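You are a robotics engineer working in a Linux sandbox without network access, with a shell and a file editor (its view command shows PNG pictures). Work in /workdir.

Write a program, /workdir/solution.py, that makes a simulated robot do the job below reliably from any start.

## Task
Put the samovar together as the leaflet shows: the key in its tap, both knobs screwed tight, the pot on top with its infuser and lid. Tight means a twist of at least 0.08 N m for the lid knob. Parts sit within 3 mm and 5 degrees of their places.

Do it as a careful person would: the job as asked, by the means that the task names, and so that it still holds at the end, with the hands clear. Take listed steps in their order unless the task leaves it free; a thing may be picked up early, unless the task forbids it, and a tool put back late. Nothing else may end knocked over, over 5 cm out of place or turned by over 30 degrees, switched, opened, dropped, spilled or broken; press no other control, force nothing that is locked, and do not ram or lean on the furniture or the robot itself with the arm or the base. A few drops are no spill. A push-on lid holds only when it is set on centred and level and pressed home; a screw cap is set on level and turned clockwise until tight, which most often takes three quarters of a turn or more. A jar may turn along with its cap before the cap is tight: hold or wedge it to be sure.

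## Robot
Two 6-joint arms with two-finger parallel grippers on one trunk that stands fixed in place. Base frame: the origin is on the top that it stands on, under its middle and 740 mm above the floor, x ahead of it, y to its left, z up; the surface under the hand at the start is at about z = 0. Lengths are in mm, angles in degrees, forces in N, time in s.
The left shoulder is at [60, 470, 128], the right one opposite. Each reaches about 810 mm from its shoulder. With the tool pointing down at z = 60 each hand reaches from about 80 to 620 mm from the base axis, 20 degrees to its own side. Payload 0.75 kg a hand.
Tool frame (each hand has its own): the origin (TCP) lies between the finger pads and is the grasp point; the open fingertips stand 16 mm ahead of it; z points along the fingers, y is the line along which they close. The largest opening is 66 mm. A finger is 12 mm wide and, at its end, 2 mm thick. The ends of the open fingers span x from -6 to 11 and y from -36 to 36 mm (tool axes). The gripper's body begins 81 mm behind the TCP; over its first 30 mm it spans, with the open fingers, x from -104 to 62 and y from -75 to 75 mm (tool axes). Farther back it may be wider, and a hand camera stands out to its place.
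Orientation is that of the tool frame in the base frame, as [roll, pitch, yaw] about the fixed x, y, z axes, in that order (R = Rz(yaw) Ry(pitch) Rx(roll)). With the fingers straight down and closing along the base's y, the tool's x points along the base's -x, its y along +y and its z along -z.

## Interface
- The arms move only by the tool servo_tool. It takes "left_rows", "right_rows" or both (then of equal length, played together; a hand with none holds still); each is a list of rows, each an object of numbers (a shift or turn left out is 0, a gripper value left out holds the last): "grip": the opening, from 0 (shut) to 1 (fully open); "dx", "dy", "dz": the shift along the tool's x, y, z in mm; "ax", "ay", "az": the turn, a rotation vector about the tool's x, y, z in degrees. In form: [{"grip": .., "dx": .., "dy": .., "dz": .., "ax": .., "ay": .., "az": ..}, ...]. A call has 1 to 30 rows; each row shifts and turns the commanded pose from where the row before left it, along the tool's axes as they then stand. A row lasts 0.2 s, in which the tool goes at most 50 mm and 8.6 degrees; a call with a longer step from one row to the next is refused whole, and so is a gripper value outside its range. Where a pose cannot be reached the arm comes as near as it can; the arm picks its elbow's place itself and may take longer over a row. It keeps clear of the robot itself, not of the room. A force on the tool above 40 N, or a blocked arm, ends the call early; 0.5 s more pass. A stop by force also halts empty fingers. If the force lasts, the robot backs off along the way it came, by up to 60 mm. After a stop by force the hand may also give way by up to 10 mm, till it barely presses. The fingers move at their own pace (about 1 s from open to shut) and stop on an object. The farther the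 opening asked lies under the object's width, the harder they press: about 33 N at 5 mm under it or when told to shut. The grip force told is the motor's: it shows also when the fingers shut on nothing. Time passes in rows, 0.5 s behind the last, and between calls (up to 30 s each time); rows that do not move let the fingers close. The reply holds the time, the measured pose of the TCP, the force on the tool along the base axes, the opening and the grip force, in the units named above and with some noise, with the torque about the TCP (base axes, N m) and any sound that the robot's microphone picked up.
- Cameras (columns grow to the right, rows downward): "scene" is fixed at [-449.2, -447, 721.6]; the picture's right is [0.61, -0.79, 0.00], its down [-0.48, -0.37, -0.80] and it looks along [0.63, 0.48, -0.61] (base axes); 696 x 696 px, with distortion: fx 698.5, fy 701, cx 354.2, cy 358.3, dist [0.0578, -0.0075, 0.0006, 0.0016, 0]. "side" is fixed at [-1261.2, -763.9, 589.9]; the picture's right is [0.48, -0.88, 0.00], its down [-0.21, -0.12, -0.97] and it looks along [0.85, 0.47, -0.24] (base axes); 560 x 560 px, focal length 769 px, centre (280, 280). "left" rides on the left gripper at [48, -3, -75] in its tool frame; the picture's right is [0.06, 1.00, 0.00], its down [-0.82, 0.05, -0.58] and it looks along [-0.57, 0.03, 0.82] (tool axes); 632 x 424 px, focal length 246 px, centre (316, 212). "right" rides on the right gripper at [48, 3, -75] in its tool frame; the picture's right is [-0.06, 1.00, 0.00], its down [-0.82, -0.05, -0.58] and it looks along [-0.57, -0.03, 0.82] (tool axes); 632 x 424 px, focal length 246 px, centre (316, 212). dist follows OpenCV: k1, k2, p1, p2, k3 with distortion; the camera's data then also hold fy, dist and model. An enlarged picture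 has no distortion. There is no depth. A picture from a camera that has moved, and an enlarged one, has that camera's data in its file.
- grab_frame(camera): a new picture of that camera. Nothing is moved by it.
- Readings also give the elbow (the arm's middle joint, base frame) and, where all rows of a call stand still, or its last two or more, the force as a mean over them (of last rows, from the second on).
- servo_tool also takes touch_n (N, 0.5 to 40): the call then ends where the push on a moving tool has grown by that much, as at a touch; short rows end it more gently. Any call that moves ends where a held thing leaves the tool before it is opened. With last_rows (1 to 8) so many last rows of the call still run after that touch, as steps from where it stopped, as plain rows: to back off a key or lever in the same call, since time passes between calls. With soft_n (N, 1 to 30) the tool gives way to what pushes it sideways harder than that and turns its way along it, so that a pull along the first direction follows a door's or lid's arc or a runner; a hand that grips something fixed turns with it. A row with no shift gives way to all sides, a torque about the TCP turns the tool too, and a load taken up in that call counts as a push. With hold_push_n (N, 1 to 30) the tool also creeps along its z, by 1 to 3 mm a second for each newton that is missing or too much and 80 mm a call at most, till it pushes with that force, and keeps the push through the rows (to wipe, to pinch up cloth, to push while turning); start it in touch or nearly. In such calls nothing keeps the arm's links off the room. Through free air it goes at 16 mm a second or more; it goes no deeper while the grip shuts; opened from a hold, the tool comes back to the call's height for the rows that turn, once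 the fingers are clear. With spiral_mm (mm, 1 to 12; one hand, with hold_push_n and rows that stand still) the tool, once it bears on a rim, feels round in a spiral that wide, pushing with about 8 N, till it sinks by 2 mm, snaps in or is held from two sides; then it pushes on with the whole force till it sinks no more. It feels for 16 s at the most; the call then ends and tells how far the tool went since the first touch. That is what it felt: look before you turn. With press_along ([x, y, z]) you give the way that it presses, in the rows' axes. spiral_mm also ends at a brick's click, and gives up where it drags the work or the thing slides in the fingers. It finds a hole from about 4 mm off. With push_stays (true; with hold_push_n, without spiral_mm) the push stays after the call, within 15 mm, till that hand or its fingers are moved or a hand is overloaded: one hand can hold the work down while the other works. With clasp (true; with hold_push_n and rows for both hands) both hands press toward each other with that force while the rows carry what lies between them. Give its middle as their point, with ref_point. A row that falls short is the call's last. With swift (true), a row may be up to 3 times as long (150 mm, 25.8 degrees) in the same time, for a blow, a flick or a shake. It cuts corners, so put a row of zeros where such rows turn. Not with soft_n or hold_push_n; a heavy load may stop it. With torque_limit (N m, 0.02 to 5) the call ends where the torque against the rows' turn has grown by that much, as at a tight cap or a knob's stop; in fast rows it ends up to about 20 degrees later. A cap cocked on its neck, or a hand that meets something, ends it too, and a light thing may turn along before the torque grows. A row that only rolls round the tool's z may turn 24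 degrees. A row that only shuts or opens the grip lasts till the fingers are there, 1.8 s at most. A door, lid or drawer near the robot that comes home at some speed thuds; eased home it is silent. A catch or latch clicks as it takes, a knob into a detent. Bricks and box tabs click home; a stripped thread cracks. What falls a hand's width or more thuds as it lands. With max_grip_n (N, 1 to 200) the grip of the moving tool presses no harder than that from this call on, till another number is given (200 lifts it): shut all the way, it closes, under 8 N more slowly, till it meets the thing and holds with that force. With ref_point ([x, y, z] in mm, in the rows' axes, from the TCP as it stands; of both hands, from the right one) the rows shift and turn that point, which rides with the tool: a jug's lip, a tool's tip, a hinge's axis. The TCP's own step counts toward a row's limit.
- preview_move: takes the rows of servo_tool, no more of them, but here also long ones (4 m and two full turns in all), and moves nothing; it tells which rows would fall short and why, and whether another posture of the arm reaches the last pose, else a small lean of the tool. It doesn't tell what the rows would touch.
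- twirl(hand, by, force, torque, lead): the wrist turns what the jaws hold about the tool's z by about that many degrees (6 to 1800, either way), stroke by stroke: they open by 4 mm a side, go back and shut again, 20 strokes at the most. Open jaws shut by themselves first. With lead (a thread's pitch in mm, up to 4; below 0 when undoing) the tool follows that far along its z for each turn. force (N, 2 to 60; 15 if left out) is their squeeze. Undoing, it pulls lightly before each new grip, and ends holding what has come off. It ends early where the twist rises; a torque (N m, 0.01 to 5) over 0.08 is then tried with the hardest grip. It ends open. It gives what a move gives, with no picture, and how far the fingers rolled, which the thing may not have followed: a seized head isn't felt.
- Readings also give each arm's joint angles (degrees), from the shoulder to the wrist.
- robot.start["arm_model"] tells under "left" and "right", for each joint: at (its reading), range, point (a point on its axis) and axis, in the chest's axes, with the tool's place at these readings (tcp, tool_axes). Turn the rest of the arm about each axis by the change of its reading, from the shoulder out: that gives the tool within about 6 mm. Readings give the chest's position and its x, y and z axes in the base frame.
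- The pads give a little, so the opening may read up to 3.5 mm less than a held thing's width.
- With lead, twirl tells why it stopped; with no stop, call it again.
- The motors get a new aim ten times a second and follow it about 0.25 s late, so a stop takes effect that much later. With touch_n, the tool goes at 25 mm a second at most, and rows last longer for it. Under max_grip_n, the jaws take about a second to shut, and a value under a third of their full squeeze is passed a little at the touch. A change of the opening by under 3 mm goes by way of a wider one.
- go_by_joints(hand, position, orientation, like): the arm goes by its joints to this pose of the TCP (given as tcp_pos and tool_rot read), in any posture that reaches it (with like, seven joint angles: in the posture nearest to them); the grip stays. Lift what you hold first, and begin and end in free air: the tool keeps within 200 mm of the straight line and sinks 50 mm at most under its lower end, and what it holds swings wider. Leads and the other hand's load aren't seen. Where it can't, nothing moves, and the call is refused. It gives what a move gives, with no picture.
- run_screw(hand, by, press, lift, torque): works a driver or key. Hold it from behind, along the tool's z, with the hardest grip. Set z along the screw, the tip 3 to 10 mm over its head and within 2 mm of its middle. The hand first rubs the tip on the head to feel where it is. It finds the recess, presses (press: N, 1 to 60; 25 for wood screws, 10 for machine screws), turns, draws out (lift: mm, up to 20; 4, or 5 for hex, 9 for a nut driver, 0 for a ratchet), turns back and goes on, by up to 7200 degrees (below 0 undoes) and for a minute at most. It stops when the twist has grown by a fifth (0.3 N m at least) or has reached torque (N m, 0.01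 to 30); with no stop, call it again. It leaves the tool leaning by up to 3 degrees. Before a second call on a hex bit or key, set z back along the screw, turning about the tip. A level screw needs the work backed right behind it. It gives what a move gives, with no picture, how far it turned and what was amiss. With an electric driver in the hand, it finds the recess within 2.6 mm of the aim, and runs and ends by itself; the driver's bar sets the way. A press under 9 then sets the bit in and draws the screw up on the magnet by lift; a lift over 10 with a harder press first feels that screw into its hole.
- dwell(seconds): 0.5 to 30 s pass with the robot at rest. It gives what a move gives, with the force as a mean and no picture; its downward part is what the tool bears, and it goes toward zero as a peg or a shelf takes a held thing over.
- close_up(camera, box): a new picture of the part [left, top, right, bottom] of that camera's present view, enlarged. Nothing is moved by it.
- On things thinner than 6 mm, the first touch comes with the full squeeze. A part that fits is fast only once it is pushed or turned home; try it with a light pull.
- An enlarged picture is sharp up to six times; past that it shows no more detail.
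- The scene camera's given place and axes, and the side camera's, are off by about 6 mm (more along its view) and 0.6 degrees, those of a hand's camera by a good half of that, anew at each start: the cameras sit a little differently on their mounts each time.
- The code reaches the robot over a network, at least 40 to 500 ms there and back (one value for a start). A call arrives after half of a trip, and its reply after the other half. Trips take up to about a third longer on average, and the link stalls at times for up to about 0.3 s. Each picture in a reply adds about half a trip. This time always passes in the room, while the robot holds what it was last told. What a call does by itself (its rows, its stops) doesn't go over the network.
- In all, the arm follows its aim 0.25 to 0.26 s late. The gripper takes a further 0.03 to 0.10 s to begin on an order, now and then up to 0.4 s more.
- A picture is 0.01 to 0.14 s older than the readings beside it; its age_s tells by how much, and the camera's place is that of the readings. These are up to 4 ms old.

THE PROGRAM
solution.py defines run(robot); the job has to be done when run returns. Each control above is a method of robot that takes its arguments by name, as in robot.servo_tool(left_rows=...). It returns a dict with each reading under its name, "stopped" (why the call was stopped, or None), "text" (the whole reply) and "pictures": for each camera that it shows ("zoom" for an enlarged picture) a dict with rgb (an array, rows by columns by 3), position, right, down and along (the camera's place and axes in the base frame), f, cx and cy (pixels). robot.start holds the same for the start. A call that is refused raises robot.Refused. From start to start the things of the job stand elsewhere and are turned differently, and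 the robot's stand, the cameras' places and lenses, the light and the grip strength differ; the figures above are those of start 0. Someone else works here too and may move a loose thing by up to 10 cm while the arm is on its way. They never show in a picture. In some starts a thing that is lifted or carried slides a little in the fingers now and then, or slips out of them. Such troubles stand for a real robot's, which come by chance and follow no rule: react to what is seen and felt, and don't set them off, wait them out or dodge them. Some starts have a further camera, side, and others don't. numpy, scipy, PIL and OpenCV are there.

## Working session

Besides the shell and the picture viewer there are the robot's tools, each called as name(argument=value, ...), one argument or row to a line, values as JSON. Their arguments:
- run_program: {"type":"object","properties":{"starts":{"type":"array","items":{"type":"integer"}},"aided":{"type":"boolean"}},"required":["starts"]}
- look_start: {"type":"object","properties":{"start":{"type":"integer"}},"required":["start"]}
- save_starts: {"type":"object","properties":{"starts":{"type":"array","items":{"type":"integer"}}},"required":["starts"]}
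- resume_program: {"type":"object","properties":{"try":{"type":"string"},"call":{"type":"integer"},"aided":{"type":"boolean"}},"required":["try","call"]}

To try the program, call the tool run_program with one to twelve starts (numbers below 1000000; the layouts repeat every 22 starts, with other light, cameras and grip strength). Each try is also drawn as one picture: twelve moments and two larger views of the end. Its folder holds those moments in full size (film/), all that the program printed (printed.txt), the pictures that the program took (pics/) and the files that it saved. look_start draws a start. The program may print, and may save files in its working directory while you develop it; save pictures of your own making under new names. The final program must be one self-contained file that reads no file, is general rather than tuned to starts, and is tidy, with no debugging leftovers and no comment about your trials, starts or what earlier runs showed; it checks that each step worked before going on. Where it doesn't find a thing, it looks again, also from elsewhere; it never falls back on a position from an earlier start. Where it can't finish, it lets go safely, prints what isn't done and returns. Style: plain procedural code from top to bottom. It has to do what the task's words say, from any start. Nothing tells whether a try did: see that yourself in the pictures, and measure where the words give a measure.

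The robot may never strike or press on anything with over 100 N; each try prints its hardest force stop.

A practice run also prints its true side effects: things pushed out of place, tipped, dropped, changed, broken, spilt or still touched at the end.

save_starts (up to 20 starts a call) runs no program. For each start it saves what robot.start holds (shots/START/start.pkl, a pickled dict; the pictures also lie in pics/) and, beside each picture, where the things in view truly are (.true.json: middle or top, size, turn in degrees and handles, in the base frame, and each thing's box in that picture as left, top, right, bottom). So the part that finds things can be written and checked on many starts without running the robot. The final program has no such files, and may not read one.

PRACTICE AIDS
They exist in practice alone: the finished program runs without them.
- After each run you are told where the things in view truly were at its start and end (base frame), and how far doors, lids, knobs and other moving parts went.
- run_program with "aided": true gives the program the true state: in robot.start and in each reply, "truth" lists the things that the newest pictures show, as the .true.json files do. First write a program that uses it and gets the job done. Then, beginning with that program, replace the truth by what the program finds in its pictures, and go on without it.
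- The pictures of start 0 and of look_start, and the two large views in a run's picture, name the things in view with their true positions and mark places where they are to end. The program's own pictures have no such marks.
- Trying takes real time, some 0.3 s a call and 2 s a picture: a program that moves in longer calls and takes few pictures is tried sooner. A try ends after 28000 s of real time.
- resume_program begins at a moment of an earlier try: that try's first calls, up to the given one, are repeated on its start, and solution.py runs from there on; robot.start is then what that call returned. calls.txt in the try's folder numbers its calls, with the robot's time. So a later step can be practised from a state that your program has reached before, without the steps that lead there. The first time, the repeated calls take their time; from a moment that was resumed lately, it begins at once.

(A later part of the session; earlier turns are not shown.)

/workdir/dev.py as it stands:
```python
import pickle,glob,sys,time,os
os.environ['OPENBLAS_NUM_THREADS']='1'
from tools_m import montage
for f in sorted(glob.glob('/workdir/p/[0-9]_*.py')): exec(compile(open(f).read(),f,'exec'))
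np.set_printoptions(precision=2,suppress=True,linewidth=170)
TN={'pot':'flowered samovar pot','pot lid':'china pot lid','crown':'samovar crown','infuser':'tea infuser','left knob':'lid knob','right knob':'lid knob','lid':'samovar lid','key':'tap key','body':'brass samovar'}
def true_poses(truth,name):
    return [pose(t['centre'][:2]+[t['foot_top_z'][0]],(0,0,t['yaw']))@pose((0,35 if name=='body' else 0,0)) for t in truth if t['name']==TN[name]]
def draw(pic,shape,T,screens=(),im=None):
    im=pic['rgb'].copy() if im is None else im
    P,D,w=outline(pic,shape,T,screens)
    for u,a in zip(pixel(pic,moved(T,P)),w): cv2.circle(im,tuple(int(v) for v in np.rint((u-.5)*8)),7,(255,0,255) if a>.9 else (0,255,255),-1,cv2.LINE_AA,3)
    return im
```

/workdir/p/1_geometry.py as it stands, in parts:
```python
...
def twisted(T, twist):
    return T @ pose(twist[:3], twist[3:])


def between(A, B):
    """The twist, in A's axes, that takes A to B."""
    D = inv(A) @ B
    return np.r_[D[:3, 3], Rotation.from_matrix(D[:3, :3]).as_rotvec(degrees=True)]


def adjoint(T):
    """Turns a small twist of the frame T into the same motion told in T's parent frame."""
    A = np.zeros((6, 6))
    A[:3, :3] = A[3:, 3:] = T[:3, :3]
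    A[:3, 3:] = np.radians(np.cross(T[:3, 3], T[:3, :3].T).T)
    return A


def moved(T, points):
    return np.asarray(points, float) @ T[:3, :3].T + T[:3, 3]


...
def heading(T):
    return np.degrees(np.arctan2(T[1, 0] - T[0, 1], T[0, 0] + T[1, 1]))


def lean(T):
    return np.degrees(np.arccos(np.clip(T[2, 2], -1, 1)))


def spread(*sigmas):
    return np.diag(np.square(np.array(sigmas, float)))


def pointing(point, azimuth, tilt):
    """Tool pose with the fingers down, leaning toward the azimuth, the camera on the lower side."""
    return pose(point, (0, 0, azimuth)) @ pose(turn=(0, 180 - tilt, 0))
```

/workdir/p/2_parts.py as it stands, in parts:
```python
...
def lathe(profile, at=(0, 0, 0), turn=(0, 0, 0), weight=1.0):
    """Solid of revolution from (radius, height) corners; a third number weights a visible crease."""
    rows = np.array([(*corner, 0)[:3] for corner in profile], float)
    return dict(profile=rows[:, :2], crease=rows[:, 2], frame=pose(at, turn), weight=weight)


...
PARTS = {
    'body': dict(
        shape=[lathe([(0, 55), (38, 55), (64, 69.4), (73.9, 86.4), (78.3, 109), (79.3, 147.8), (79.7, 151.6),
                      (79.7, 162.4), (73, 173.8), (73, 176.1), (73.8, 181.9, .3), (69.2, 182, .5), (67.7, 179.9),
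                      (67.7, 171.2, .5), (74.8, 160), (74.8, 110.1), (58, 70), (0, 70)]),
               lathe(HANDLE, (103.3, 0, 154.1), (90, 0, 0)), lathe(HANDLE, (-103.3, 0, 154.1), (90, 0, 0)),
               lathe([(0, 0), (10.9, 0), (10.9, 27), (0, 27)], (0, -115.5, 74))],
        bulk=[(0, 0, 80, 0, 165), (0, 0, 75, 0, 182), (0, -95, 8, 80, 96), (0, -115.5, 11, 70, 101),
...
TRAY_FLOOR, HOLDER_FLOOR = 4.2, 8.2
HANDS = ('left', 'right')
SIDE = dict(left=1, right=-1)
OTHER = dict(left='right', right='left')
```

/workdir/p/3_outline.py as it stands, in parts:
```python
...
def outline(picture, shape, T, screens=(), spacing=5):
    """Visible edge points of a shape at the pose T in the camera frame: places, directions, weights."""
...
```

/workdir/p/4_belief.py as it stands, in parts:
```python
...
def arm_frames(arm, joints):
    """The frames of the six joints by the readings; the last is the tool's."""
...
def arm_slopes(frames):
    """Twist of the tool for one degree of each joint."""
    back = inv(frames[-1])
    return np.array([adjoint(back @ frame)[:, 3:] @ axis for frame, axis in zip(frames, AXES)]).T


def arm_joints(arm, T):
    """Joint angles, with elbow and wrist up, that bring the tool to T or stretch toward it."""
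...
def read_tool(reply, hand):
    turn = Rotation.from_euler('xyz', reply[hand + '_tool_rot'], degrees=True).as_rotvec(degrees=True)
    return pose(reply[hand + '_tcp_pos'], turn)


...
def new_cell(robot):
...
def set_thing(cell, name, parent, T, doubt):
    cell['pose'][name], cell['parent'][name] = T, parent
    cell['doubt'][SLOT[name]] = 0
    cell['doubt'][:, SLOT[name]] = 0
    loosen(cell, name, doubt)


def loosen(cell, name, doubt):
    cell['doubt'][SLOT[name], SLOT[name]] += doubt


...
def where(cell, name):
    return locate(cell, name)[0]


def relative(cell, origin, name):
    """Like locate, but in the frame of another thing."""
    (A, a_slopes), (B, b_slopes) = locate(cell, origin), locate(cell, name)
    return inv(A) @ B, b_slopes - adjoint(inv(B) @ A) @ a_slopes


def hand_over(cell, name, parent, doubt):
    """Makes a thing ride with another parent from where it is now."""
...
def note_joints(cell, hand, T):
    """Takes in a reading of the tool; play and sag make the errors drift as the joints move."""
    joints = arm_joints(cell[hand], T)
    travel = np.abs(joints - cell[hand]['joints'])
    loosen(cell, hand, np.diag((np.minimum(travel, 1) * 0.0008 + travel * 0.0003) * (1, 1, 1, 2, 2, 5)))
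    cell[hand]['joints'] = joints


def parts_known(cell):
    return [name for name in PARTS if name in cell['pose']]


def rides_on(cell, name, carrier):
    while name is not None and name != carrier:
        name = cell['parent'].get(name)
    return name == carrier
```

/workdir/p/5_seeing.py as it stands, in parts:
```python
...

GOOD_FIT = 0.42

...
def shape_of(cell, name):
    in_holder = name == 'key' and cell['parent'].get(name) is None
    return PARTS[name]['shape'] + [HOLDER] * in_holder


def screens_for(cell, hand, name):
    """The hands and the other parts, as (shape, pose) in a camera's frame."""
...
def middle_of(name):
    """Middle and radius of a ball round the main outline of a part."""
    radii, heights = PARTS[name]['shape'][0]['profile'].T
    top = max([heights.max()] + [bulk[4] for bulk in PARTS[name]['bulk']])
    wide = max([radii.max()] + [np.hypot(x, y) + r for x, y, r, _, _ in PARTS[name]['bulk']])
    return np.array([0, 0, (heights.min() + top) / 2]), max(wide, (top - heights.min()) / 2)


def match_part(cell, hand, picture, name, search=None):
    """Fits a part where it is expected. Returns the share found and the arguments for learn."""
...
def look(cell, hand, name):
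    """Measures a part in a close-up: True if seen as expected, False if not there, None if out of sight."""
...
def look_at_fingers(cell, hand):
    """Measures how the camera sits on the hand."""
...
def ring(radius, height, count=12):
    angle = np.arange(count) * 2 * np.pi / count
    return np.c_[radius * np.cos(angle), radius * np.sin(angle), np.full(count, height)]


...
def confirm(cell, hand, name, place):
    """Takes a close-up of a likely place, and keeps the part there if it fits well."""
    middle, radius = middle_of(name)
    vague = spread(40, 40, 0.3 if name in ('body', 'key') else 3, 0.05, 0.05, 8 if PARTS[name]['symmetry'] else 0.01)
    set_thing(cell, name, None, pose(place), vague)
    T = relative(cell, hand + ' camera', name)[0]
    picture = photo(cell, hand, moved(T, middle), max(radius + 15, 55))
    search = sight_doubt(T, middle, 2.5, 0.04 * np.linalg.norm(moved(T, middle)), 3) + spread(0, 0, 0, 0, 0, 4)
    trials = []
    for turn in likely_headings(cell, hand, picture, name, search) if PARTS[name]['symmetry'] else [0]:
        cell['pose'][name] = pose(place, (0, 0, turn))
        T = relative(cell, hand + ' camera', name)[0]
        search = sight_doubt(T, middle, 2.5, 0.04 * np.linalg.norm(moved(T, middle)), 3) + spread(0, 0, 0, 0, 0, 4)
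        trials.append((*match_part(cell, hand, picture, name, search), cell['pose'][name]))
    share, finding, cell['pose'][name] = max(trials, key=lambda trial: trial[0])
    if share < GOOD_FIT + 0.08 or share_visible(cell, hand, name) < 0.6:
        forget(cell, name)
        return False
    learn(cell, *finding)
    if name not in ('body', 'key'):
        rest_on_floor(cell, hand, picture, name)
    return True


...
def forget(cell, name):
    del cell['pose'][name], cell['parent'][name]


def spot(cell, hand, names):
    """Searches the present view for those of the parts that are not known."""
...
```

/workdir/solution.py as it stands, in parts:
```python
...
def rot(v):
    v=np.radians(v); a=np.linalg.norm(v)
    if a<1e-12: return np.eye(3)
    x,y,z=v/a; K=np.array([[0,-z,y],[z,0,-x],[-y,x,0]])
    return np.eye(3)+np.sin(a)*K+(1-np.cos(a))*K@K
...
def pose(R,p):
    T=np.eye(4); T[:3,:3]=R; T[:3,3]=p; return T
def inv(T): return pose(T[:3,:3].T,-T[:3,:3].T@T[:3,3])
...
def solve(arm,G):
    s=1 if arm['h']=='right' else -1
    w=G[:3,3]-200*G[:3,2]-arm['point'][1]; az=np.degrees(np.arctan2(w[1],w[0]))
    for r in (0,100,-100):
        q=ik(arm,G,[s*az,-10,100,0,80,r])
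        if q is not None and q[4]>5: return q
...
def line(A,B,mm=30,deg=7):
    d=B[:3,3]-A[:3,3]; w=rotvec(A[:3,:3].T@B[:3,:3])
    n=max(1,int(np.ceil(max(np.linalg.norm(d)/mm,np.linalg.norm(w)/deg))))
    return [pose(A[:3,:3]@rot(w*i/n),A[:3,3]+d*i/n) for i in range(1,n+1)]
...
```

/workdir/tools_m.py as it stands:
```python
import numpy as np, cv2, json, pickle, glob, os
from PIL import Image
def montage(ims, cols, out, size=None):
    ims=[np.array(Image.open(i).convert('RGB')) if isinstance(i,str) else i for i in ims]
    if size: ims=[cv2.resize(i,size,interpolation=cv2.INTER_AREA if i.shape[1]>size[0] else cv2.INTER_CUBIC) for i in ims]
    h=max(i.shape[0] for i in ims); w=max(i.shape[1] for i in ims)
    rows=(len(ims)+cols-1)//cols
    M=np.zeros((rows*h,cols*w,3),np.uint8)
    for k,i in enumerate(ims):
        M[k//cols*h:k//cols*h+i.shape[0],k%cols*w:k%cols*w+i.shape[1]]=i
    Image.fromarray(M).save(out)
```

```bash
cd /workdir/p && cat > 6_moving.py <<'E'
# ---------------------------------------------------------------- keeping clear

FULL_GAP = 66.3
# Upright cylinders round the trunk, and the fence that keeps the hands off the standing leaflet.
TRUNK = [(0, 0, 55, 0, 60), (0, 0, 42, 60, 120), (-25, 0, 40, 120, 250), (-75, 0, 55, 250, 800)]
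FENCE_X, FENCE_SLOPE, FENCE_TOP = 365, 0.35, 280


def finger_points(gap):
    sections = [(z, -1.4 - 0.36 * (16 - z), 8.2 + 0.2 * (16 - z), 0.1 * (16 - z), 2.4 + 0.43 * (16 - z))
                for z in (16, 8, 0, -10, -22, -35, -50, -65)]
    return np.array([(x, side * (gap / 2 + y), z) for z, x0, x1, y0, y1 in sections
                     for x in (x0, (x0 + x1) / 2, x1) for y in (y0, y1) for side in (1, -1)])


HAND_POINTS = np.array([(x, y, z) for x in (-45, -10, 30, 62) for y in (-75, -38, 0, 38, 75) for z in (-81, -125)]
                       + [(x, y, z) for x in (-104, -75) for y in (-35, 0, 35) for z in (-81, -125)]
                       + [(x, y, -66) for x in (40, 60) for y in (-12, 12)], float)


def link_points(frames):
    """Middles of balls, 40 mm in radius, that cover the upper arm, the forearm and the wrist."""
    shoulder, elbow, wrist, tool = [frames[i][:3, 3] for i in (1, 2, 4, 5)]
    return np.r_[np.linspace(shoulder, elbow, 7), np.linspace(elbow, wrist, 7)[1:], [0.7 * wrist + 0.3 * tool]]


def bulk_at(name, T):
    return [(*moved(T, (x, y, foot))[:2], r, T[2, 3] + foot, T[2, 3] + top)
            for x, y, r, foot, top in PARTS[name]['bulk']]


def obstacles(cell, hand, but=()):
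    """Upright cylinders round all that a hand has to avoid."""
    found = TRUNK + [(*cell[h]['shoulder'][:2], 75, 0, 110) for h in HANDS]
    for name in parts_known(cell):
        if name not in but and not rides_on(cell, name, hand):
            found += bulk_at(name, where(cell, name))
    if 'body' not in cell['pose']:
        found.append((250, 0, 150, 0, 190))
    other = cell[OTHER[hand]]
    frames = arm_frames(other, other['joints'])
    found += [(x, y, 50, z - 50, z + 50) for x, y, z in link_points(frames)[3:]]
    points = moved(frames[-1], np.r_[HAND_POINTS[::3], finger_points(other['gap'])[::12]])
    return np.array(found + [(x, y, 28, z - 28, z + 28) for x, y, z in points])


def room_round(points, cylinders):
    """Least distance from the points to the cylinders, the table and the fence."""
    x, y, z = points.T[:, :, None]
    aside = np.hypot(x - cylinders[:, 0], y - cylinders[:, 1]) - cylinders[:, 2]
    above = np.maximum(cylinders[:, 3] - z, z - cylinders[:, 4])
    apart = np.hypot(np.maximum(aside, 0), np.maximum(above, 0)) + np.minimum(np.maximum(aside, above), 0)
    fence = np.max([FENCE_X + FENCE_SLOPE * z - x, z - FENCE_TOP, -y], 0)
    return min(apart.min(initial=1e3), z.min() - TRAY_FLOOR, fence.min())


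def held_points(cell, hand):
    """Points round what the hand holds, in the tool's frame."""
    rings = [moved(cell['pose'][name], ring(r, z, 16) + (x, y, 0))
             for name in parts_known(cell) if cell['parent'][name] == hand
             for x, y, r, foot, top in PARTS[name]['bulk'] for z in (foot, top)]
    return np.vstack([np.zeros((0, 3)), *rings])


def joints_for(cell, hand, T):
    """The joint readings at which the tool truly is at T."""
    return arm_joints(cell[hand], inv(cell['pose'][hand + ' stand']) @ T) - cell[hand]['error']


def ease(cell, hand, joints):
    """How far, in degrees, a posture is from the joints' limits and from where the waist must swing."""
    reach = LINKS[1] * np.sin(np.radians(joints[1])) + LINKS[2] * np.sin(np.radians(joints[1] + joints[2]))
    return min((joints - LOWEST).min(), (HIGHEST - joints).min(), (reach - 65) / 3)


def room(cell, hand, joints, points, cylinders):
    """Clearance of the arm, the hand and further points that ride with the tool."""
    frames = [cell['pose'][hand + ' stand'] @ frame for frame in arm_frames(cell[hand], joints + cell[hand]['error'])]
    links, body = link_points(frames), moved(frames[-1], np.r_[HAND_POINTS, points])
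    own = np.linalg.norm(body[:, None] - links[:5], axis=2).min() - 50
    return min(room_round(body, cylinders), room_round(links[5:], cylinders) - 40, own)


# ---------------------------------------------------------------- moving

SLACK = np.array([0.15, 1.0, 0.4, 0.15, 0.2, 0.15])  # what a joint's command loses where it turns back


def note_reply(cell, reply):
    cell['reply'] = reply
    for hand in HANDS:
        note_joints(cell, hand, read_tool(reply, hand))
        cell[hand]['gap'] = reply[hand + '_finger_gap']


def drive(cell, hand, postures, **options):
    """Commands the arm through these joint readings, one a row."""
    arm = cell[hand]
    for first in range(0, len(postures), 30):
        rows = []
        for joints in postures[first:first + 30]:
            T = arm_frames(arm, joints)[-1]
            rows.append(dict(zip(('dx', 'dy', 'dz', 'ax', 'ay', 'az'), between(arm['command'], T).tolist())))
            step = joints - arm_joints(arm, arm['command'])
            arm['way'] = np.where(abs(step) > 0.02, np.sign(step), arm['way'])
            arm['command'] = T
        reply = cell['robot'].servo_tool(**{hand + '_rows': rows}, **options)
        note_reply(cell, reply)
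        if reply['stopped'] or 'out of reach' in reply['text']:
            arm['command'] = read_tool(reply, hand)
            raise RuntimeError(reply['stopped'] or 'a pose was out of reach')


def set_gap(cell, hand, gap):
    rows = [dict(grip=float(np.clip(gap / FULL_GAP, 0, 1))), {}]
    note_reply(cell, cell['robot'].servo_tool(**{hand + '_rows': rows}))


def paced(arm, corners, speed):
    """Postures, one a row, along straight stretches in joint space, easing in and out."""
    fine = np.vstack([np.linspace(a, b, 30) for a, b in zip(corners, corners[1:])])
    tools = [arm_frames(arm, joints)[-1] for joints in fine]
    steps = np.array([between(A, B) for A, B in zip(tools, tools[1:])])
    cost = np.max([np.linalg.norm(steps[:, :3], axis=1) / speed, np.linalg.norm(steps[:, 3:], axis=1) / 7,
                   abs(np.diff(fine, axis=0)).max(1) / 9], 0)
    done = np.r_[0, np.cumsum(cost + 1e-9)]
    count = int(done[-1]) + 4
    pace = np.minimum(np.minimum(np.arange(count) + 1, count - np.arange(count)), 3)
    marks = np.cumsum(pace) / pace.sum() * done[-1]
    return list(np.array([np.interp(marks, done, column) for column in fine.T]).T)


def travel(cell, hand, goal):
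    """Goes to a tool pose through free air, by a detour if the direct way is not clear."""
    arm, cylinders = cell[hand], obstacles(cell, hand)
    load = held_points(cell, hand)
    points = np.r_[finger_points(arm['gap']), load]
    start, end = arm['joints'], joints_for(cell, hand, goal)
    ends = [room(cell, hand, joints, points, cylinders) for joints in (start, end)]

    def clear(a, b):
        for joints in np.linspace(a, b, int(abs(b - a).max() / 2.5) + 2)[1:]:
            wanted = min([22] + [e - 2 + abs(joints - q).max() for e, q in zip(ends, (start, end))])
            if room(cell, hand, joints, points, cylinders) < wanted:
                return False
        return True

    rng = np.random.default_rng(0)
    raised = [[joints_for(cell, hand, pose((0, 0, up)) @ T) for up in (40, 80, 130, 200)]
              for T in (where(cell, hand), goal)]
    routes = [[]] + [[q] for q in raised[0] + raised[1]] + [[a, b] for a in raised[0] for b in raised[1]]
    routes += [[start + (end - start) * rng.uniform() + rng.normal(0, 1, 6) * (20, 25, 25, 15, 25, 15)]
               for _ in range(300)]
    routes = [[start, *route, end] for route in routes if all(ease(cell, hand, q) > -3 for q in route)]
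    for route in sorted(routes, key=lambda r: np.linalg.norm(np.diff(r, axis=0) * (2, 2, 2, 1, 1, 0.5), axis=1).sum()):
        if all(clear(a, b) for a, b in zip(route, route[1:])):
            route[0] = arm_joints(arm, arm['command'])
            drive(cell, hand, paced(arm, route, 25 if len(load) else 40) + [end] * 3)
            return
    raise RuntimeError('no clear way')


def glide(cell, hand, goal, speed=8):
    """Goes to a tool pose in a straight line, keeping the lead that the command has over the joints."""
    arm, T = cell[hand], where(cell, hand)
    twist = between(T, goal)
    count = int(max(np.linalg.norm(twist[:3]) / speed, np.linalg.norm(twist[3:]) / 3)) + 1
    path = [joints_for(cell, hand, twisted(T, twist * (k + 1) / count)) for k in range(count)]
    if ease(cell, hand, path[-1]) < -6:
        raise RuntimeError('a pose was out of reach')
    going = np.sign(path[-1] - arm['joints'])
    lead = arm_joints(arm, arm['command']) - arm['joints'] + SLACK * going * (going != arm['way'])
    drive(cell, hand, [joints + lead for joints in path + path[-1:] * 2])


def steer(cell, hand, miss, point):
    """One small step that moves a frame riding with the tool by a twist, sparing joints that would turn back."""
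    arm = cell[hand]
    weight = np.array([1, 1, 1, 1.5, 1.5, 1.2])
    slopes = weight[:, None] * (adjoint(inv(point)) @ arm_slopes(arm_frames(arm, arm['joints'] + arm['error'])))
    damping = np.full(6, 0.3)
    for _ in range(2):
        step = np.linalg.solve(slopes.T @ slopes + np.diag(damping), slopes.T @ (weight * miss))
        damping = 0.3 + 12 * SLACK ** 2 * (step * arm['way'] < 0)
    step *= abs(step) > 0.025
    step += SLACK * np.sign(step) * (step * arm['way'] < 0) * np.minimum(abs(step) / 0.2, 1)
    drive(cell, hand, [arm_joints(arm, arm['command']) + np.clip(step, -2.5, 2.5)] * 3)


def settle(cell, hand, goal, point, within=0.6, along=1.5):
    """Steers till a frame riding with the tool is at the goal; along its z it may be farther off."""
    for _ in range(10):
        miss = between(where(cell, hand) @ point, goal)
        if np.hypot(*miss[:2]) < within and abs(miss[2]) < along and np.linalg.norm(miss[3:]) < 1.2:
            return
        miss[2] -= np.clip(miss[2], -along / 2, along / 2)
        steer(cell, hand, 0.75 * miss, point)


def vantage(cell, hand, target, distance, sights, bearing=0, keep_off=()):
    """A free tool pose whose camera sees a point past the fingers, as near to the wishes as can be.

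    sights are angles from straight down, the best first; bearing turns the view away from the arm's own line.
    """
    arm, cylinders = cell[hand], np.array([*obstacles(cell, hand), *keep_off])
    points = np.r_[finger_points(FULL_GAP), held_points(cell, hand)]
    outward = np.degrees(np.arctan2(*(np.asarray(target) - arm['shoulder'])[1::-1]))
    spot_in_tool = arm['mount'][:3, 3] + distance * rot((0, -15, 0))[:, 2]
    best, best_merit = None, -np.inf
    for rank, sight in enumerate(sights):
        for aside in range(-90, 91, 15):
            T = pointing(target, outward + bearing + aside, sight - 15) @ pose(-spot_in_tool)
            joints = joints_for(cell, hand, T)
            margin = min(ease(cell, hand, joints) - 2, room(cell, hand, joints, points, cylinders) - 25)
            merit = min(margin, 10) - 4 * rank - abs(aside) / 6
            if margin > 0 and merit > best_merit:
                best, best_merit = T, merit
    return best


def park(cell, hand):
    travel(cell, hand, pointing((210, 300 * SIDE[hand], 260), -48 * SIDE[hand], 0))


E
cat > 7_job.py <<'E'
# ---------------------------------------------------------------- finding the parts

LEFT_TRAY = ('lid', 'key', 'left knob', 'right knob')
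RIGHT_TRAY = ('pot', 'crown', 'pot lid', 'infuser')
# Tool poses (x, y, z, azimuth, tilt) of the left hand that together overlook its side of the table.
SURVEY = [(190, 200, 215, -65, -5), (130, 200, 200, -80, -10), (260, 230, 200, -55, -5), (160, 300, 200, -55, -10),
          (190, 130, 270, -70, 0), (280, 340, 220, -30, -5), (90, 130, 200, -85, 0), (310, 150, 270, -55, 0)]


def survey(cell, hand, names):
    """Looks from place after place till the parts are found."""
    side = SIDE[hand]
    for x, y, z, azimuth, tilt in SURVEY:
        if all(name in cell['pose'] for name in names) and cell[hand].get('measured'):
            return
        goal = pointing((x, side * y, z), side * azimuth, tilt)
        if room(cell, hand, joints_for(cell, hand, goal), finger_points(FULL_GAP), obstacles(cell, hand)) > 20:
            travel(cell, hand, goal)
            cell[hand]['measured'] = cell[hand].get('measured') or look_at_fingers(cell, hand)
            spot(cell, hand, names)


def find_body(cell):
    """Finds the samovar and its tap from above."""
    for hand, x, y in (('left', 250, 20), ('right', 250, 0), ('left', 200, 60), ('right', 300, -60)):
        goal = vantage(cell, hand, (x, y, 150), 290, (25, 35, 45))
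        if goal is None:
            continue
        park(cell, OTHER[hand])
        travel(cell, hand, goal)
        spot(cell, hand, ['body'])
        if 'body' in cell['pose']:
            set_thing(cell, 'tap', 'body', pose(PARTS['tap']['seat']), spread(0.4, 0.7, 0.7, 0.2, 0.2, 0.2))
            if look(cell, hand, 'tap'):
                return
            forget(cell, 'tap')
            forget(cell, 'body')
    raise RuntimeError('the samovar was not found')


def view_from(cell, hand, names, distance, sights, bearing=0):
    """Moves the hand to where it sees the first of the parts, and measures them all."""
    goal = vantage(cell, hand, moved(where(cell, names[0]), middle_of(names[0])[0]), distance, sights, bearing)
    if goal is None:
        return [None] * len(names)
    travel(cell, hand, goal)
    return [look(cell, hand, name) for name in names]


# ---------------------------------------------------------------- gripping

def open_gap(name):
    return min(PARTS[name]['width'] + 14, FULL_GAP)


def pose_merit(cell, hand, poses, gap, cylinders, own):
    """How good tool poses are to work in: clear of things, and easy for the joints."""
    fingers, merit = finger_points(gap), np.inf
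    for T in poses:
        joints = joints_for(cell, hand, T)
        margin = ease(cell, hand, joints)
        if margin < 0:
            return -np.inf
        space = min(room(cell, hand, joints, fingers, cylinders), room_round(moved(T, HAND_POINTS), own))
        merit = min(merit, min(margin, 25) / 2.5 + min(space, 18) - 10 * max(4 - space, 0)
                    - abs(joints[3]) / 12 - abs(joints[5]) / 60)
    return merit


def plan_grip(cell, hand, name, seat, entry, tilts):
    """The tool's pose in the part's frame, and the part's turn on its seat, that suit both ends best."""
    part, here = PARTS[name], where(cell, name)
    cylinders, gap = obstacles(cell, hand, [name]), open_gap(name)
    azimuths = (90, 270) if name == 'key' else range(0, 360, 15)
    best, best_merit = None, -30
    for tilt in tilts:
        for grip in {part['grip'], (part['grip'][0], -part['grip'][1], part['grip'][2])}:
            grips = [pose(turn=(0, 0, a)) @ pointing(grip, 0, tilt) @ pose(np.negative(part['pad'])) for a in azimuths]
            picks, places = [
                [pose_merit(cell, hand, [T @ G, pose((0, 0, up)) @ T @ G, T @ G @ pose((0, 0, -55))], gap, cylinders,
                            np.array(bulk_at(name, T))) for G in grips]
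                for T, up in ((here, 45), (seat, entry + 25))]
            for G, a, pick in zip(grips, azimuths, picks):
                for b, place in zip(azimuths, places):
                    merit = min(pick, place) + 0.3 * (pick + place) - tilt / 6
                    if merit > best_merit and (not part['symmetry'] or (b - a) % part['symmetry'] == 0):
                        best, best_merit = (G, b - a), merit
    if best is None:
        raise RuntimeError('no grip is in reach')
    return best


def holds(cell, hand, name):
    return abs(cell[hand]['gap'] - PARTS[name]['width'] + 1) < 3.5


def must_see(cell, hand, name):
    """Measures a loose part again, and gives up its place if it has gone."""
    if look(cell, hand, name) is False:
        forget(cell, name)
        raise RuntimeError('it is no longer where it was')


def pick_up(cell, hand, name, grip):
    """Grips a part, lifts it and measures how it sits in the fingers."""
    tool = pose()
    travel(cell, hand, where(cell, name) @ grip @ pose((0, 0, -55)))
    set_gap(cell, hand, open_gap(name))
    must_see(cell, hand, name)
    settle(cell, hand, where(cell, name) @ grip @ pose((0, 0, -45)), tool, 1.5, 8)
    glide(cell, hand, where(cell, name) @ grip @ pose((0, 0, -22)))
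    must_see(cell, hand, name)
    settle(cell, hand, where(cell, name) @ grip @ pose((0, 0, -18)), tool, 1, 5)
    glide(cell, hand, where(cell, name) @ grip @ pose((0, 0, -3)), 5)
    settle(cell, hand, where(cell, name) @ grip, tool, 0.6, 0.8)
    set_gap(cell, hand, 0)
    if not holds(cell, hand, name):
        raise RuntimeError('the grip missed')
    hand_over(cell, name, hand, held_doubt(name, 1))
    glide(cell, hand, pose((0, 0, 45)) @ where(cell, hand), 6)
    loosen(cell, hand, spread(0.02, 0.2, 0.2, 0.1, 0.2, 0.1))
    measure_load(cell, hand, name)


def held_doubt(name, scale):
    """Covariance of a part's sliding and swinging about the point where it is held."""
    about = adjoint(pose(PARTS[name]['grip']))
    return scale ** 2 * about @ spread(1, 1, 1, 2, 2, 2 if PARTS[name]['symmetry'] else 0.01) @ about.T


def measure_load(cell, hand, name):
    """Measures the part in the hand, allowing more and more for its having slid."""
    for scale in (0.3, 1.5, 4):
        loosen(cell, name, held_doubt(name, scale))
        if holds(cell, hand, name) and look(cell, hand, name):
            return
    raise RuntimeError('it is not seen in the hand')


# ---------------------------------------------------------------- setting down

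def upright(T):
    return pose(T[:3, 3], (0, 0, heading(T)))


def lower(cell, hand, name, seat, press):
    """Lowers the part along its seat's axis till it stops; returns how far above the seat that was."""
    point, heights = cell['pose'][name], []
    for _ in range(60):
        miss = between(where(cell, hand) @ point, seat)
        heights.append(-miss[2])
        if len(heights) > press and heights[-1 - press] - heights[-1] < 1.2 or heights[-1] < -3:
            break
        miss *= 0.6
        miss[2] = -2.2
        steer(cell, hand, miss, point)
    return heights[-1]


def bring_home(cell, hand, name, support, place, entry):
    """Carries the held part over its place on the support and lowers it till it rests there."""
    def seat(up=0.0):
        return pose((0, 0, up)) @ upright(where(cell, support) @ place)

    def measure():
        measure_load(cell, hand, name)
        for eye in (OTHER[hand], hand):
            look(cell, eye, support)
        look(cell, OTHER[hand], name)

    travel(cell, hand, seat(entry + 25) @ inv(cell['pose'][name]))
    for attempt in range(4):
        measure()
        settle(cell, hand, seat(entry + 18), cell['pose'][name], 1.5, 6)
        glide(cell, hand, seat(entry + 7) @ inv(cell['pose'][name]), 4)
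        measure()
        settle(cell, hand, seat(entry + 5), cell['pose'][name], 0.6, 2.5)
        height = lower(cell, hand, name, seat(), 3)
        loosen(cell, 'body', spread(0.5, 0.5, 0, 0, 0, 0.2))
        if height < (entry - 1.5 if 'knob' in name and entry else 2.5):
            return
        glide(cell, hand, seat(entry + 20) @ inv(cell['pose'][name]), 4)
    raise RuntimeError('it did not go into its place')


def let_go(cell, hand, name):
    set_gap(cell, hand, open_gap(name))
    glide(cell, hand, where(cell, hand) @ pose((0, 0, -55)), 6)


def watch(cell, hand, name, seat, grip):
    """Brings the other hand to where its camera sees the part go onto its seat."""
    other = OTHER[hand]
    points = moved(seat @ grip, np.r_[HAND_POINTS[::3], [(0, 0, 0)]])
    keep_off = [(x, y, 45, z - 40, z + 110) for x, y, z in points] + bulk_at(name, pose((0, 0, 30)) @ seat)
    goal = vantage(cell, other, moved(seat, (0, 0, 15)), 210, (65, 55, 75, 45, 35), 0, keep_off)
    if goal is None:
        park(cell, other)
    else:
        travel(cell, other, goal)


def put(cell, hand, name, support, place, entry, tilts):
    """Takes a part from where it stands to a place on the support, and keeps hold of it there."""
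    if name not in cell['pose']:
        survey(cell, hand, [name])
    if name not in cell['pose']:
        raise RuntimeError('it was not found')
    park(cell, OTHER[hand])
    seat = where(cell, support) @ place
    grip, turn = plan_grip(cell, hand, name, seat, entry, tilts)
    place = place @ pose(turn=(0, 0, turn))
    pick_up(cell, hand, name, grip)
    watch(cell, hand, name, where(cell, support) @ place, grip)
    bring_home(cell, hand, name, support, place, entry)
    return place


def check_seat(cell, hand, name, support, place):
    """Measures where a part has come to rest; returns its twist from the place."""
    set_thing(cell, name, support, place, spread(2, 2, 2, 2, 2, 3 if PARTS[name]['symmetry'] else 0.01))
    seen = [look(cell, eye, name) for eye in (hand, OTHER[hand])]
    for eye in (hand, OTHER[hand]):
        look(cell, eye, support)
    if not any(seen):
        raise RuntimeError('it is not seen in its place')
    return between(place, cell['pose'][name])


def fit_part(cell, hand, name):
    part = PARTS[name]
    place = put(cell, hand, name, part['support'], pose(part['seat']), part['entry'], range(0, 51, 5))
    let_go(cell, hand, name)
    check_seat(cell, hand, name, part['support'], place)


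def screw_knob(cell, hand, name):
    part = PARTS[name]
    if hand == 'right':
        rest = put(cell, 'left', name, 'lid', pose((39, -39, 10.2)), 0, range(10, 51, 5))
        let_go(cell, 'left', name)
        check_seat(cell, 'left', name, 'lid', rest)
        park(cell, 'left')
    place = put(cell, hand, name, 'lid', pose(part['seat']), part['entry'], [0])
    for _ in range(2):
        reply = cell['robot'].twirl(hand=hand, by=1800, force=15, torque=0.15, lead=1.0)
        note_reply(cell, reply)
        cell[hand]['command'] = read_tool(reply, hand)
    let_go(cell, hand, name)
    check_seat(cell, hand, name, 'lid', place)


def run(robot):
    cell = new_cell(robot)
    for hand in HANDS:
        park(cell, hand)
    survey(cell, 'left', LEFT_TRAY)
    survey(cell, 'right', RIGHT_TRAY)
    find_body(cell)
    for hand in HANDS:
        park(cell, OTHER[hand])
        for bearing in (-30, 30):
            view_from(cell, hand, ['body', 'tap'], 250, (30, 40, 50), bearing)
    fit_part(cell, 'left', 'key')
    fit_part(cell, 'left', 'lid')
    screw_knob(cell, 'left', 'left knob')
    screw_knob(cell, 'right', 'right knob')
    for name in ('crown', 'pot', 'infuser', 'pot lid'):
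        fit_part(cell, 'right', name)
    for hand in HANDS:
        park(cell, hand)
E
cd .. && cat > trace.py <<'E'


# ---- development tracing
import pickle as _pk, traceback as _tb
np.set_printoptions(precision=1,suppress=True,linewidth=200)
_LOG=[]; _C={}; _OUT=open('trace.txt','w')
def say(*a): print(f"[{_C.get('n',0)}]",*a,file=_OUT,flush=True)
def _wrap(name,after=None,before=None):
    f=globals()[name]
    def g(*a,**k):
        if before: before(*a,**k)
        r=f(*a,**k)
        if after: after(r,*a,**k)
        return r
    globals()[name]=g
def _photo(r,cell,hand,*a): _C['pic']=_C.get('pic',-1)+1; r['id']=_C['pic']
def _match(r,cell,hand,picture,name,search=None):
    sh,(sl,ex,tw,left)=r; T=relative(cell,hand+' camera',name)[0]
    sig=float(np.sqrt(tw@np.linalg.inv(ex)@tw)); W=where(cell,name)[:3,:3]
    say(f"  see {hand} {name} #{len(_LOG)} share {sh:.2f} sig {sig:.1f} d",W@tw[:3],W@tw[3:],'search' if search is not None else '')
    view=inv(where(cell,hand+' camera'))
    _LOG.append(dict(hand=hand,name=name,pid=picture['id'],pic=dict(picture,rgb=cv2.imencode('.jpg',picture['rgb'],[1,97,cv2.IMWRITE_JPEG_SAMPLING_FACTOR,cv2.IMWRITE_JPEG_SAMPLING_FACTOR_444])[1]),T=T,fit=twisted(T,tw),expected=ex,share=sh,search=search,parent=dict(cell['parent']),call=_C.get('n',0),
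        poses={n:view@where(cell,n) for n in parts_known(cell)+list(HANDS)},view=view,gaps={h:cell[h]['gap'] for h in HANDS},joints=cell[hand]['joints'].copy()))
_wrap('photo',_photo); _wrap('match_part',_match)
_wrap('look',lambda r,c,h,n: r is None and say('  unseen',h,n))
_wrap('look_at_fingers',lambda r,c,h: say('fingers',h,r,between(c[h]['mount'],c['pose'][h+' camera'])))
_wrap('confirm',lambda r,c,h,n,p: say('confirm',h,n,r,p,(where(c,n)[:3,3],round(heading(where(c,n)),1)) if r else ''))
_wrap('plan_grip',lambda r,c,h,n,*a: say('plan',h,n,'tilt',round(180-lean(r[0])),'turn',r[1],'joints',joints_for(c,h,where(c,n)@r[0]),joints_for(c,h,a[0]@pose(turn=(0,0,r[1]))@r[0])))
_wrap('travel',lambda r,c,h,g: say('travel',h,g[:3,3],'miss',between(where(c,h),g)))
_wrap('settle',lambda r,c,h,g,p,*a: say('settle',_C['n']-_C['n0'],'miss',between(where(c,h)@p,g)),lambda *a:_C.update(n0=_C['n']))
_wrap('set_gap',lambda r,c,h,g: say('gap',h,round(g,1),c[h]['gap'],c['reply'][h+'_gripper_force']))
def _steer(r,c,h,m,p):
    if _C.get('seat') is not None: say('   low',between(_C['seat'],where(c,h)@p),c['reply'][h+'_ft_force'])
_wrap('steer',_steer)
_wrap('lower',lambda r,*a:(_C.update(seat=None),say('lowered',round(r,1))),lambda c,h,n,s,*a,**k:_C.update(seat=s))
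_wrap('check_seat',lambda r,c,h,n,*a: say('SEAT',n,r,where(c,n)[:3,3],round(heading(where(c,n)),1)))
_wrap('new_cell',lambda r,rb:_C.update(cell=r))
_run=run
class _Spy:
    def __init__(s,r): s.r=r; s.start=r.start; s.Refused=r.Refused
    def __getattr__(s,k):
        def f(**a):
            _C['n']=_C.get('n',0)+1; r=getattr(s.r,k)(**a)
            odd=[l for l in r['text'].split('\n') if not l.startswith(('t:','left_','right_','chest ','left joints allow','right joints allow')) and 'f, cx and cy' not in l and l.strip()]
            if (r['stopped'] or odd) and k!='grab_frame': say('!!',k,r['stopped'],odd)
            if k=='twirl': say('twirl',a,r[a['hand']+'_tcp_pos'],r[a['hand']+'_tool_rot'],r[a['hand']+'_finger_gap'])
            return r
        return f
def run(robot):
    try: _run(_Spy(robot))
    except Exception: say(_tb.format_exc()); print(_tb.format_exc()[-300:])
    c=_C['cell']; say('END',{n:(where(c,n)[:3,3].round(1).tolist(),round(heading(where(c,n)),1)) for n in parts_known(c)},[c[h]['error'] for h in HANDS])
    _pk.dump(_LOG,open('log.pkl','wb'))
E
cat > build.sh <<'E'
#!/bin/bash
cd /workdir; cat p/[0-9]_*.py > solution.py; [ "$1" = final ] || cat trace.py >> solution.py; python -c "import ast;ast.parse(open('solution.py').read())"
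E
chmod +x build.sh
python - <<'E'
s=open('/workdir/p/2_parts.py').read()
s=s.replace("lathe([(0, 0), (10.9, 0), (10.9, 27), (0, 27)], (0, -115.5, 74))],","lathe([(0, 0), (10.9, 0), (10.9, 27), (0, 27)], (0, -115.5, 74), weight=2),\n               lathe([(0, 74), (5.7, 74), (5.7, 100), (0, 100)], (0, 0, 89), (90, 0, 0), weight=2)],")
open('/workdir/p/2_parts.py','w').write(s)
s=open('/workdir/p/5_seeing.py').read()
s=s.replace("GOOD_FIT = 0.42","GOOD_FIT = 0.34")
s=s.replace("trials.append((*match_part(cell, hand, picture, name, search), cell['pose'][name]))\n    share, finding, cell['pose'][name] = max(trials, key=lambda trial: trial[0])",
"share, finding = match_part(cell, hand, picture, name, search)\n        length = outline(picture, shape_of(cell, name), T, screens_for(cell, hand, name))[2].sum()\n        trials.append(((share - 0.3) * length, share, finding, cell['pose'][name]))\n    _, share, finding, cell['pose'][name] = max(trials, key=lambda trial: trial[0])")
s=s.replace("GOOD_FIT + 0.08 or","GOOD_FIT + 0.04 or")
open('/workdir/p/5_seeing.py','w').write(s)
E
./build.sh
cat > t17.py <<'E'
exec(open('dev.py').read())
from types import SimpleNamespace as NS
for s in range(0,22,3):
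    st=pickle.load(open(f'shots/{s}/start.pkl','rb')); cell=new_cell(NS(start=st))
    truth={}
    import json
    for f in glob.glob(f'shots/{s}/pics/*.true.json'):
        j=json.load(open(f)); j=j if isinstance(j,list) else j.get('things',j)
        for t in j: truth[(t['name'],tuple(t['centre']))]=t
    truth=list(truth.values())
    try:
      for n in TN: set_thing(cell,n,None,sorted(true_poses(truth,n),key=lambda T:T[1,3])[-1 if n=='left knob' else 0],np.zeros((6,6)))
    except IndexError: print(s,'missing'); continue
    set_thing(cell,'tap','body',pose(PARTS['tap']['seat']),np.zeros((6,6)))
    for h in HANDS: cell[h]['joints']=joints_for(cell,h,pointing((210, 300 * SIDE[h], 260), -48 * SIDE[h], 0))
    out=[]
    for h,n,sup,pl,en,ti in [('left','key',0,0,0,0),('left','lid',0,0,0,0),('left','left knob',0,0,0,[0]),('left','right knob','lid',(39,-39,10.2),0,range(10,51,5)),('right','right knob',0,0,0,[0])]+[('right',n,0,0,0,0) for n in ('crown','pot','infuser','pot lid')]:
        P=PARTS[n]
        if not sup: sup,pl,en=P['support'],P['seat'],P['entry']
        seat=where(cell,sup)@pose(pl); t=time.time()
        try: G,turn=plan_grip(cell,h,n,seat,en,ti or range(0,51,5))
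        except RuntimeError: print(s,n,'FAIL'); set_thing(cell,n,sup,pose(pl),np.zeros((6,6))); continue
        cy=obstacles(cell,h,[n]); qs=[joints_for(cell,h,T@G) for T in (where(cell,n),seat@pose(turn=(0,0,turn)))]
        rm=[round(room(cell,h,q,finger_points(open_gap(n)),cy)) for q in qs]
        if s in (0,9): print(s,h,n,'tilt',round(180-lean(G)),np.round(qs).astype(int).tolist(),rm,round(time.time()-t,1))
        out.append((round(180-lean(G)),rm)); set_thing(cell,n,sup,pose(pl,(0,0,turn)),np.zeros((6,6)))
    print(s,out)
E
python t17.py
```

```text
0 left key tilt 0 [[-88, 2, 123, 0, 55, 88], [-81, 33, 67, 0, 80, -81]] [29, 17] 0.1
0 left lid tilt 10 [[-49, -3, 132, -2, 41, 8], [-69, 31, 54, 2, 85, -9]] [26, 19] 1.0
0 left left knob tilt 0 [[-81, -18, 146, 0, 52, 5], [-65, 27, 60, 0, 93, -5]] [6, 14] 0.1
0 left right knob tilt 10 [[-73, -2, 134, -11, 53, 125], [-71, 39, 42, -8, 92, 49]] [12, 13] 0.8
0 right right knob tilt 0 [[72, 34, 50, 0, 96, -3], [67, 33, 51, 0, 96, 7]] [14, 14] 0.1
0 right crown tilt 10 [[66, -5, 134, 13, 49, -81], [65, 38, 39, -1, 93, 5]] [22, 6] 1.6
0 right pot tilt 30 [[32, 16, 106, 26, 77, -132], [68, 24, 52, 4, 75, -7]] [71, 54] 0.8
0 right infuser tilt 30 [[89, 21, 107, -23, 74, 141], [68, 24, 51, 4, 75, -7]] [37, 6] 0.7
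0 right pot lid tilt 30 [[27, 7, 130, 26, 65, -143], [68, 26, 45, 4, 80, -7]] [17, 11] 0.6
0 [(0, [29, 17]), (10, [26, 19]), (0, [6, 14]), (10, [12, 13]), (0, [14, 14]), (10, [22, 6]), (30, [71, 54]), (30, [37, 6]), (30, [17, 11])]
3 [(0, [30, 17]), (10, [26, 19]), (0, [5, 14]), (10, [12, 13]), (0, [14, 14]), (10, [25, 6]), (30, [69, 54]), (30, [33, 6]), (25, [17, 11])]
6 left knob FAIL
6 [(0, [29, 18]), (15, [26, 18]), (15, [12, 11]), (0, [14, 14]), (10, [21, 6]), (25, [71, 54]), (30, [37, 6]), (25, [17, 11])]
9 left key tilt 0 [[-92, 3, 122, 0, 55, 79], [-81, 38, 59, 0, 83, -80]] [30, 17] 0.1
9 left lid tilt 15 [[-55, -11, 140, 2, 36, -5], [-69, 34, 51, 2, 81, -8]] [26, 18] 1.1
9 left left knob tilt 0 [[-94, -17, 146, 0, 52, 2], [-66, 33, 51, 0, 96, -5]] [9, 14] 0.1
9 left right knob tilt 15 [[-103, 2, 132, 14, 56, -136], [-69, 44, 35, -12, 92, 50]] [12, 11] 0.6
9 right right knob tilt 0 [[70, 29, 58, 0, 93, -4], [65, 28, 58, 0, 93, 6]] [14, 14] 0.1
9 right crown tilt 5 [[91, -7, 135, -6, 51, 88], [71, 35, 44, 2, 97, -18]] [25, 6] 1.5
9 right pot tilt 25 [[69, -2, 124, -30, 56, 93], [66, 23, 51, 3, 81, -8]] [55, 54] 0.7
9 right infuser tilt 25 [[91, 15, 113, -20, 70, 139], [66, 24, 50, 3, 82, -8]] [37, 6] 0.7
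9 right pot lid tilt 25 [[75, 1, 134, -22, 62, 141], [66, 25, 44, 3, 86, -7]] [17, 11] 0.6
9 [(0, [30, 17]), (15, [26, 18]), (0, [9, 14]), (15, [12, 11]), (0, [14, 14]), (5, [25, 6]), (25, [55, 54]), (25, [37, 6]), (25, [17, 11])]
12 left knob FAIL
12 [(0, [29, 17]), (10, [26, 19]), (10, [12, 13]), (0, [14, 14]), (15, [23, 5]), (30, [71, 54]), (35, [21, 6]), (30, [17, 11])]
15 left knob FAIL
15 [(0, [29, 17]), (10, [26, 19]), (15, [12, 11]), (0, [14, 14]), (5, [25, 6]), (25, [59, 54]), (25, [37, 6]), (25, [17, 11])]
18 left knob FAIL
18 [(0, [30, 17]), (10, [26, 19]), (10, [12, 13]), (0, [14, 14]), (10, [25, 6]), (30, [71, 54]), (35, [27, 6]), (30, [17, 11])]
21 left knob FAIL
21 [(0, [30, 17]), (10, [26, 19]), (10, [12, 13]), (0, [14, 14]), (10, [25, 6]), (25, [71, 54]), (30, [37, 6]), (25, [17, 11])]
```

run_program(
  starts=[0],
  aided=true,
)

```text
start 0: the program ran to its end; ended at 441 s after 258 calls; force stops 0; side effects: none; picture: runs/012_start0/film.png
truly, at the start (base frame, mm): brass samovar middle [208.0, 15.0, 92.0], turned -90.0 degrees; tap key middle [74.0, 215.0, 38.0], turned -86.0 degrees; samovar lid middle [220.0, 279.0, 26.0], turned -86.0 degrees; samovar crown middle [93.0, -288.0, 24.0], turned -86.0 degrees; flowered samovar pot middle [253.0, -244.0, 44.0], turned -86.0 degrees; tea infuser middle [142.0, -191.0, 26.0], turned -86.0 degrees; china pot lid middle [183.0, -315.0, 21.0], turned -86.0 degrees; lid knob middle [82.0, 330.0, 18.0], turned -86.0 degrees; lid knob middle [85.0, 275.0, 18.0], turned -86.0 degrees; samovar leaflet middle [488.0, 320.0, 133.0], turned -104.0 degrees; green tray middle [170.0, 276.0, 15.0], turned -86.0 degrees; green tray middle [171.0, -248.0, 7.0], turned -86.0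 degrees
truly, at the end (base frame, mm): brass samovar middle [211.0, 19.0, 92.0], turned -92.0 degrees; tap key middle [131.0, 22.0, 110.0], turned 88.0 degrees; samovar lid middle [247.0, 19.0, 198.0], turned -93.0 degrees; samovar crown middle [93.0, -288.0, 24.0], turned -86.0 degrees; flowered samovar pot middle [253.0, -244.0, 44.0], turned -86.0 degrees; tea infuser middle [142.0, -191.0, 26.0], turned -86.0 degrees; china pot lid middle [183.0, -315.0, 21.0], turned -86.0 degrees; lid knob middle [128.0, 356.0, 11.0], turned 170.0 degrees; lid knob middle [251.0, 75.0, 203.0], turned -67.0 degrees; green tray middle [147.0, 174.0, 25.0], turned -62.0 degrees; green tray middle [171.0, -248.0, 7.0], turned -86.0 degrees; samovar leaflet middle [488.0, 320.0, 133.0], turned -104.0 degrees
~~^^^^^^^^^^^^^^^^^^^^^^^^^^^^^^^^^^^^^^^^^^^^^^^^^^^^^^^^^^^^^^^^^^^^
  File "solution.py", line 895, in drive
    raise RuntimeError(reply['stopped'] or 'a pose was out of reach')
RuntimeError: stopped in row 10 (left hand): the held thing left the tool; the commanded pose is now the measured one
```

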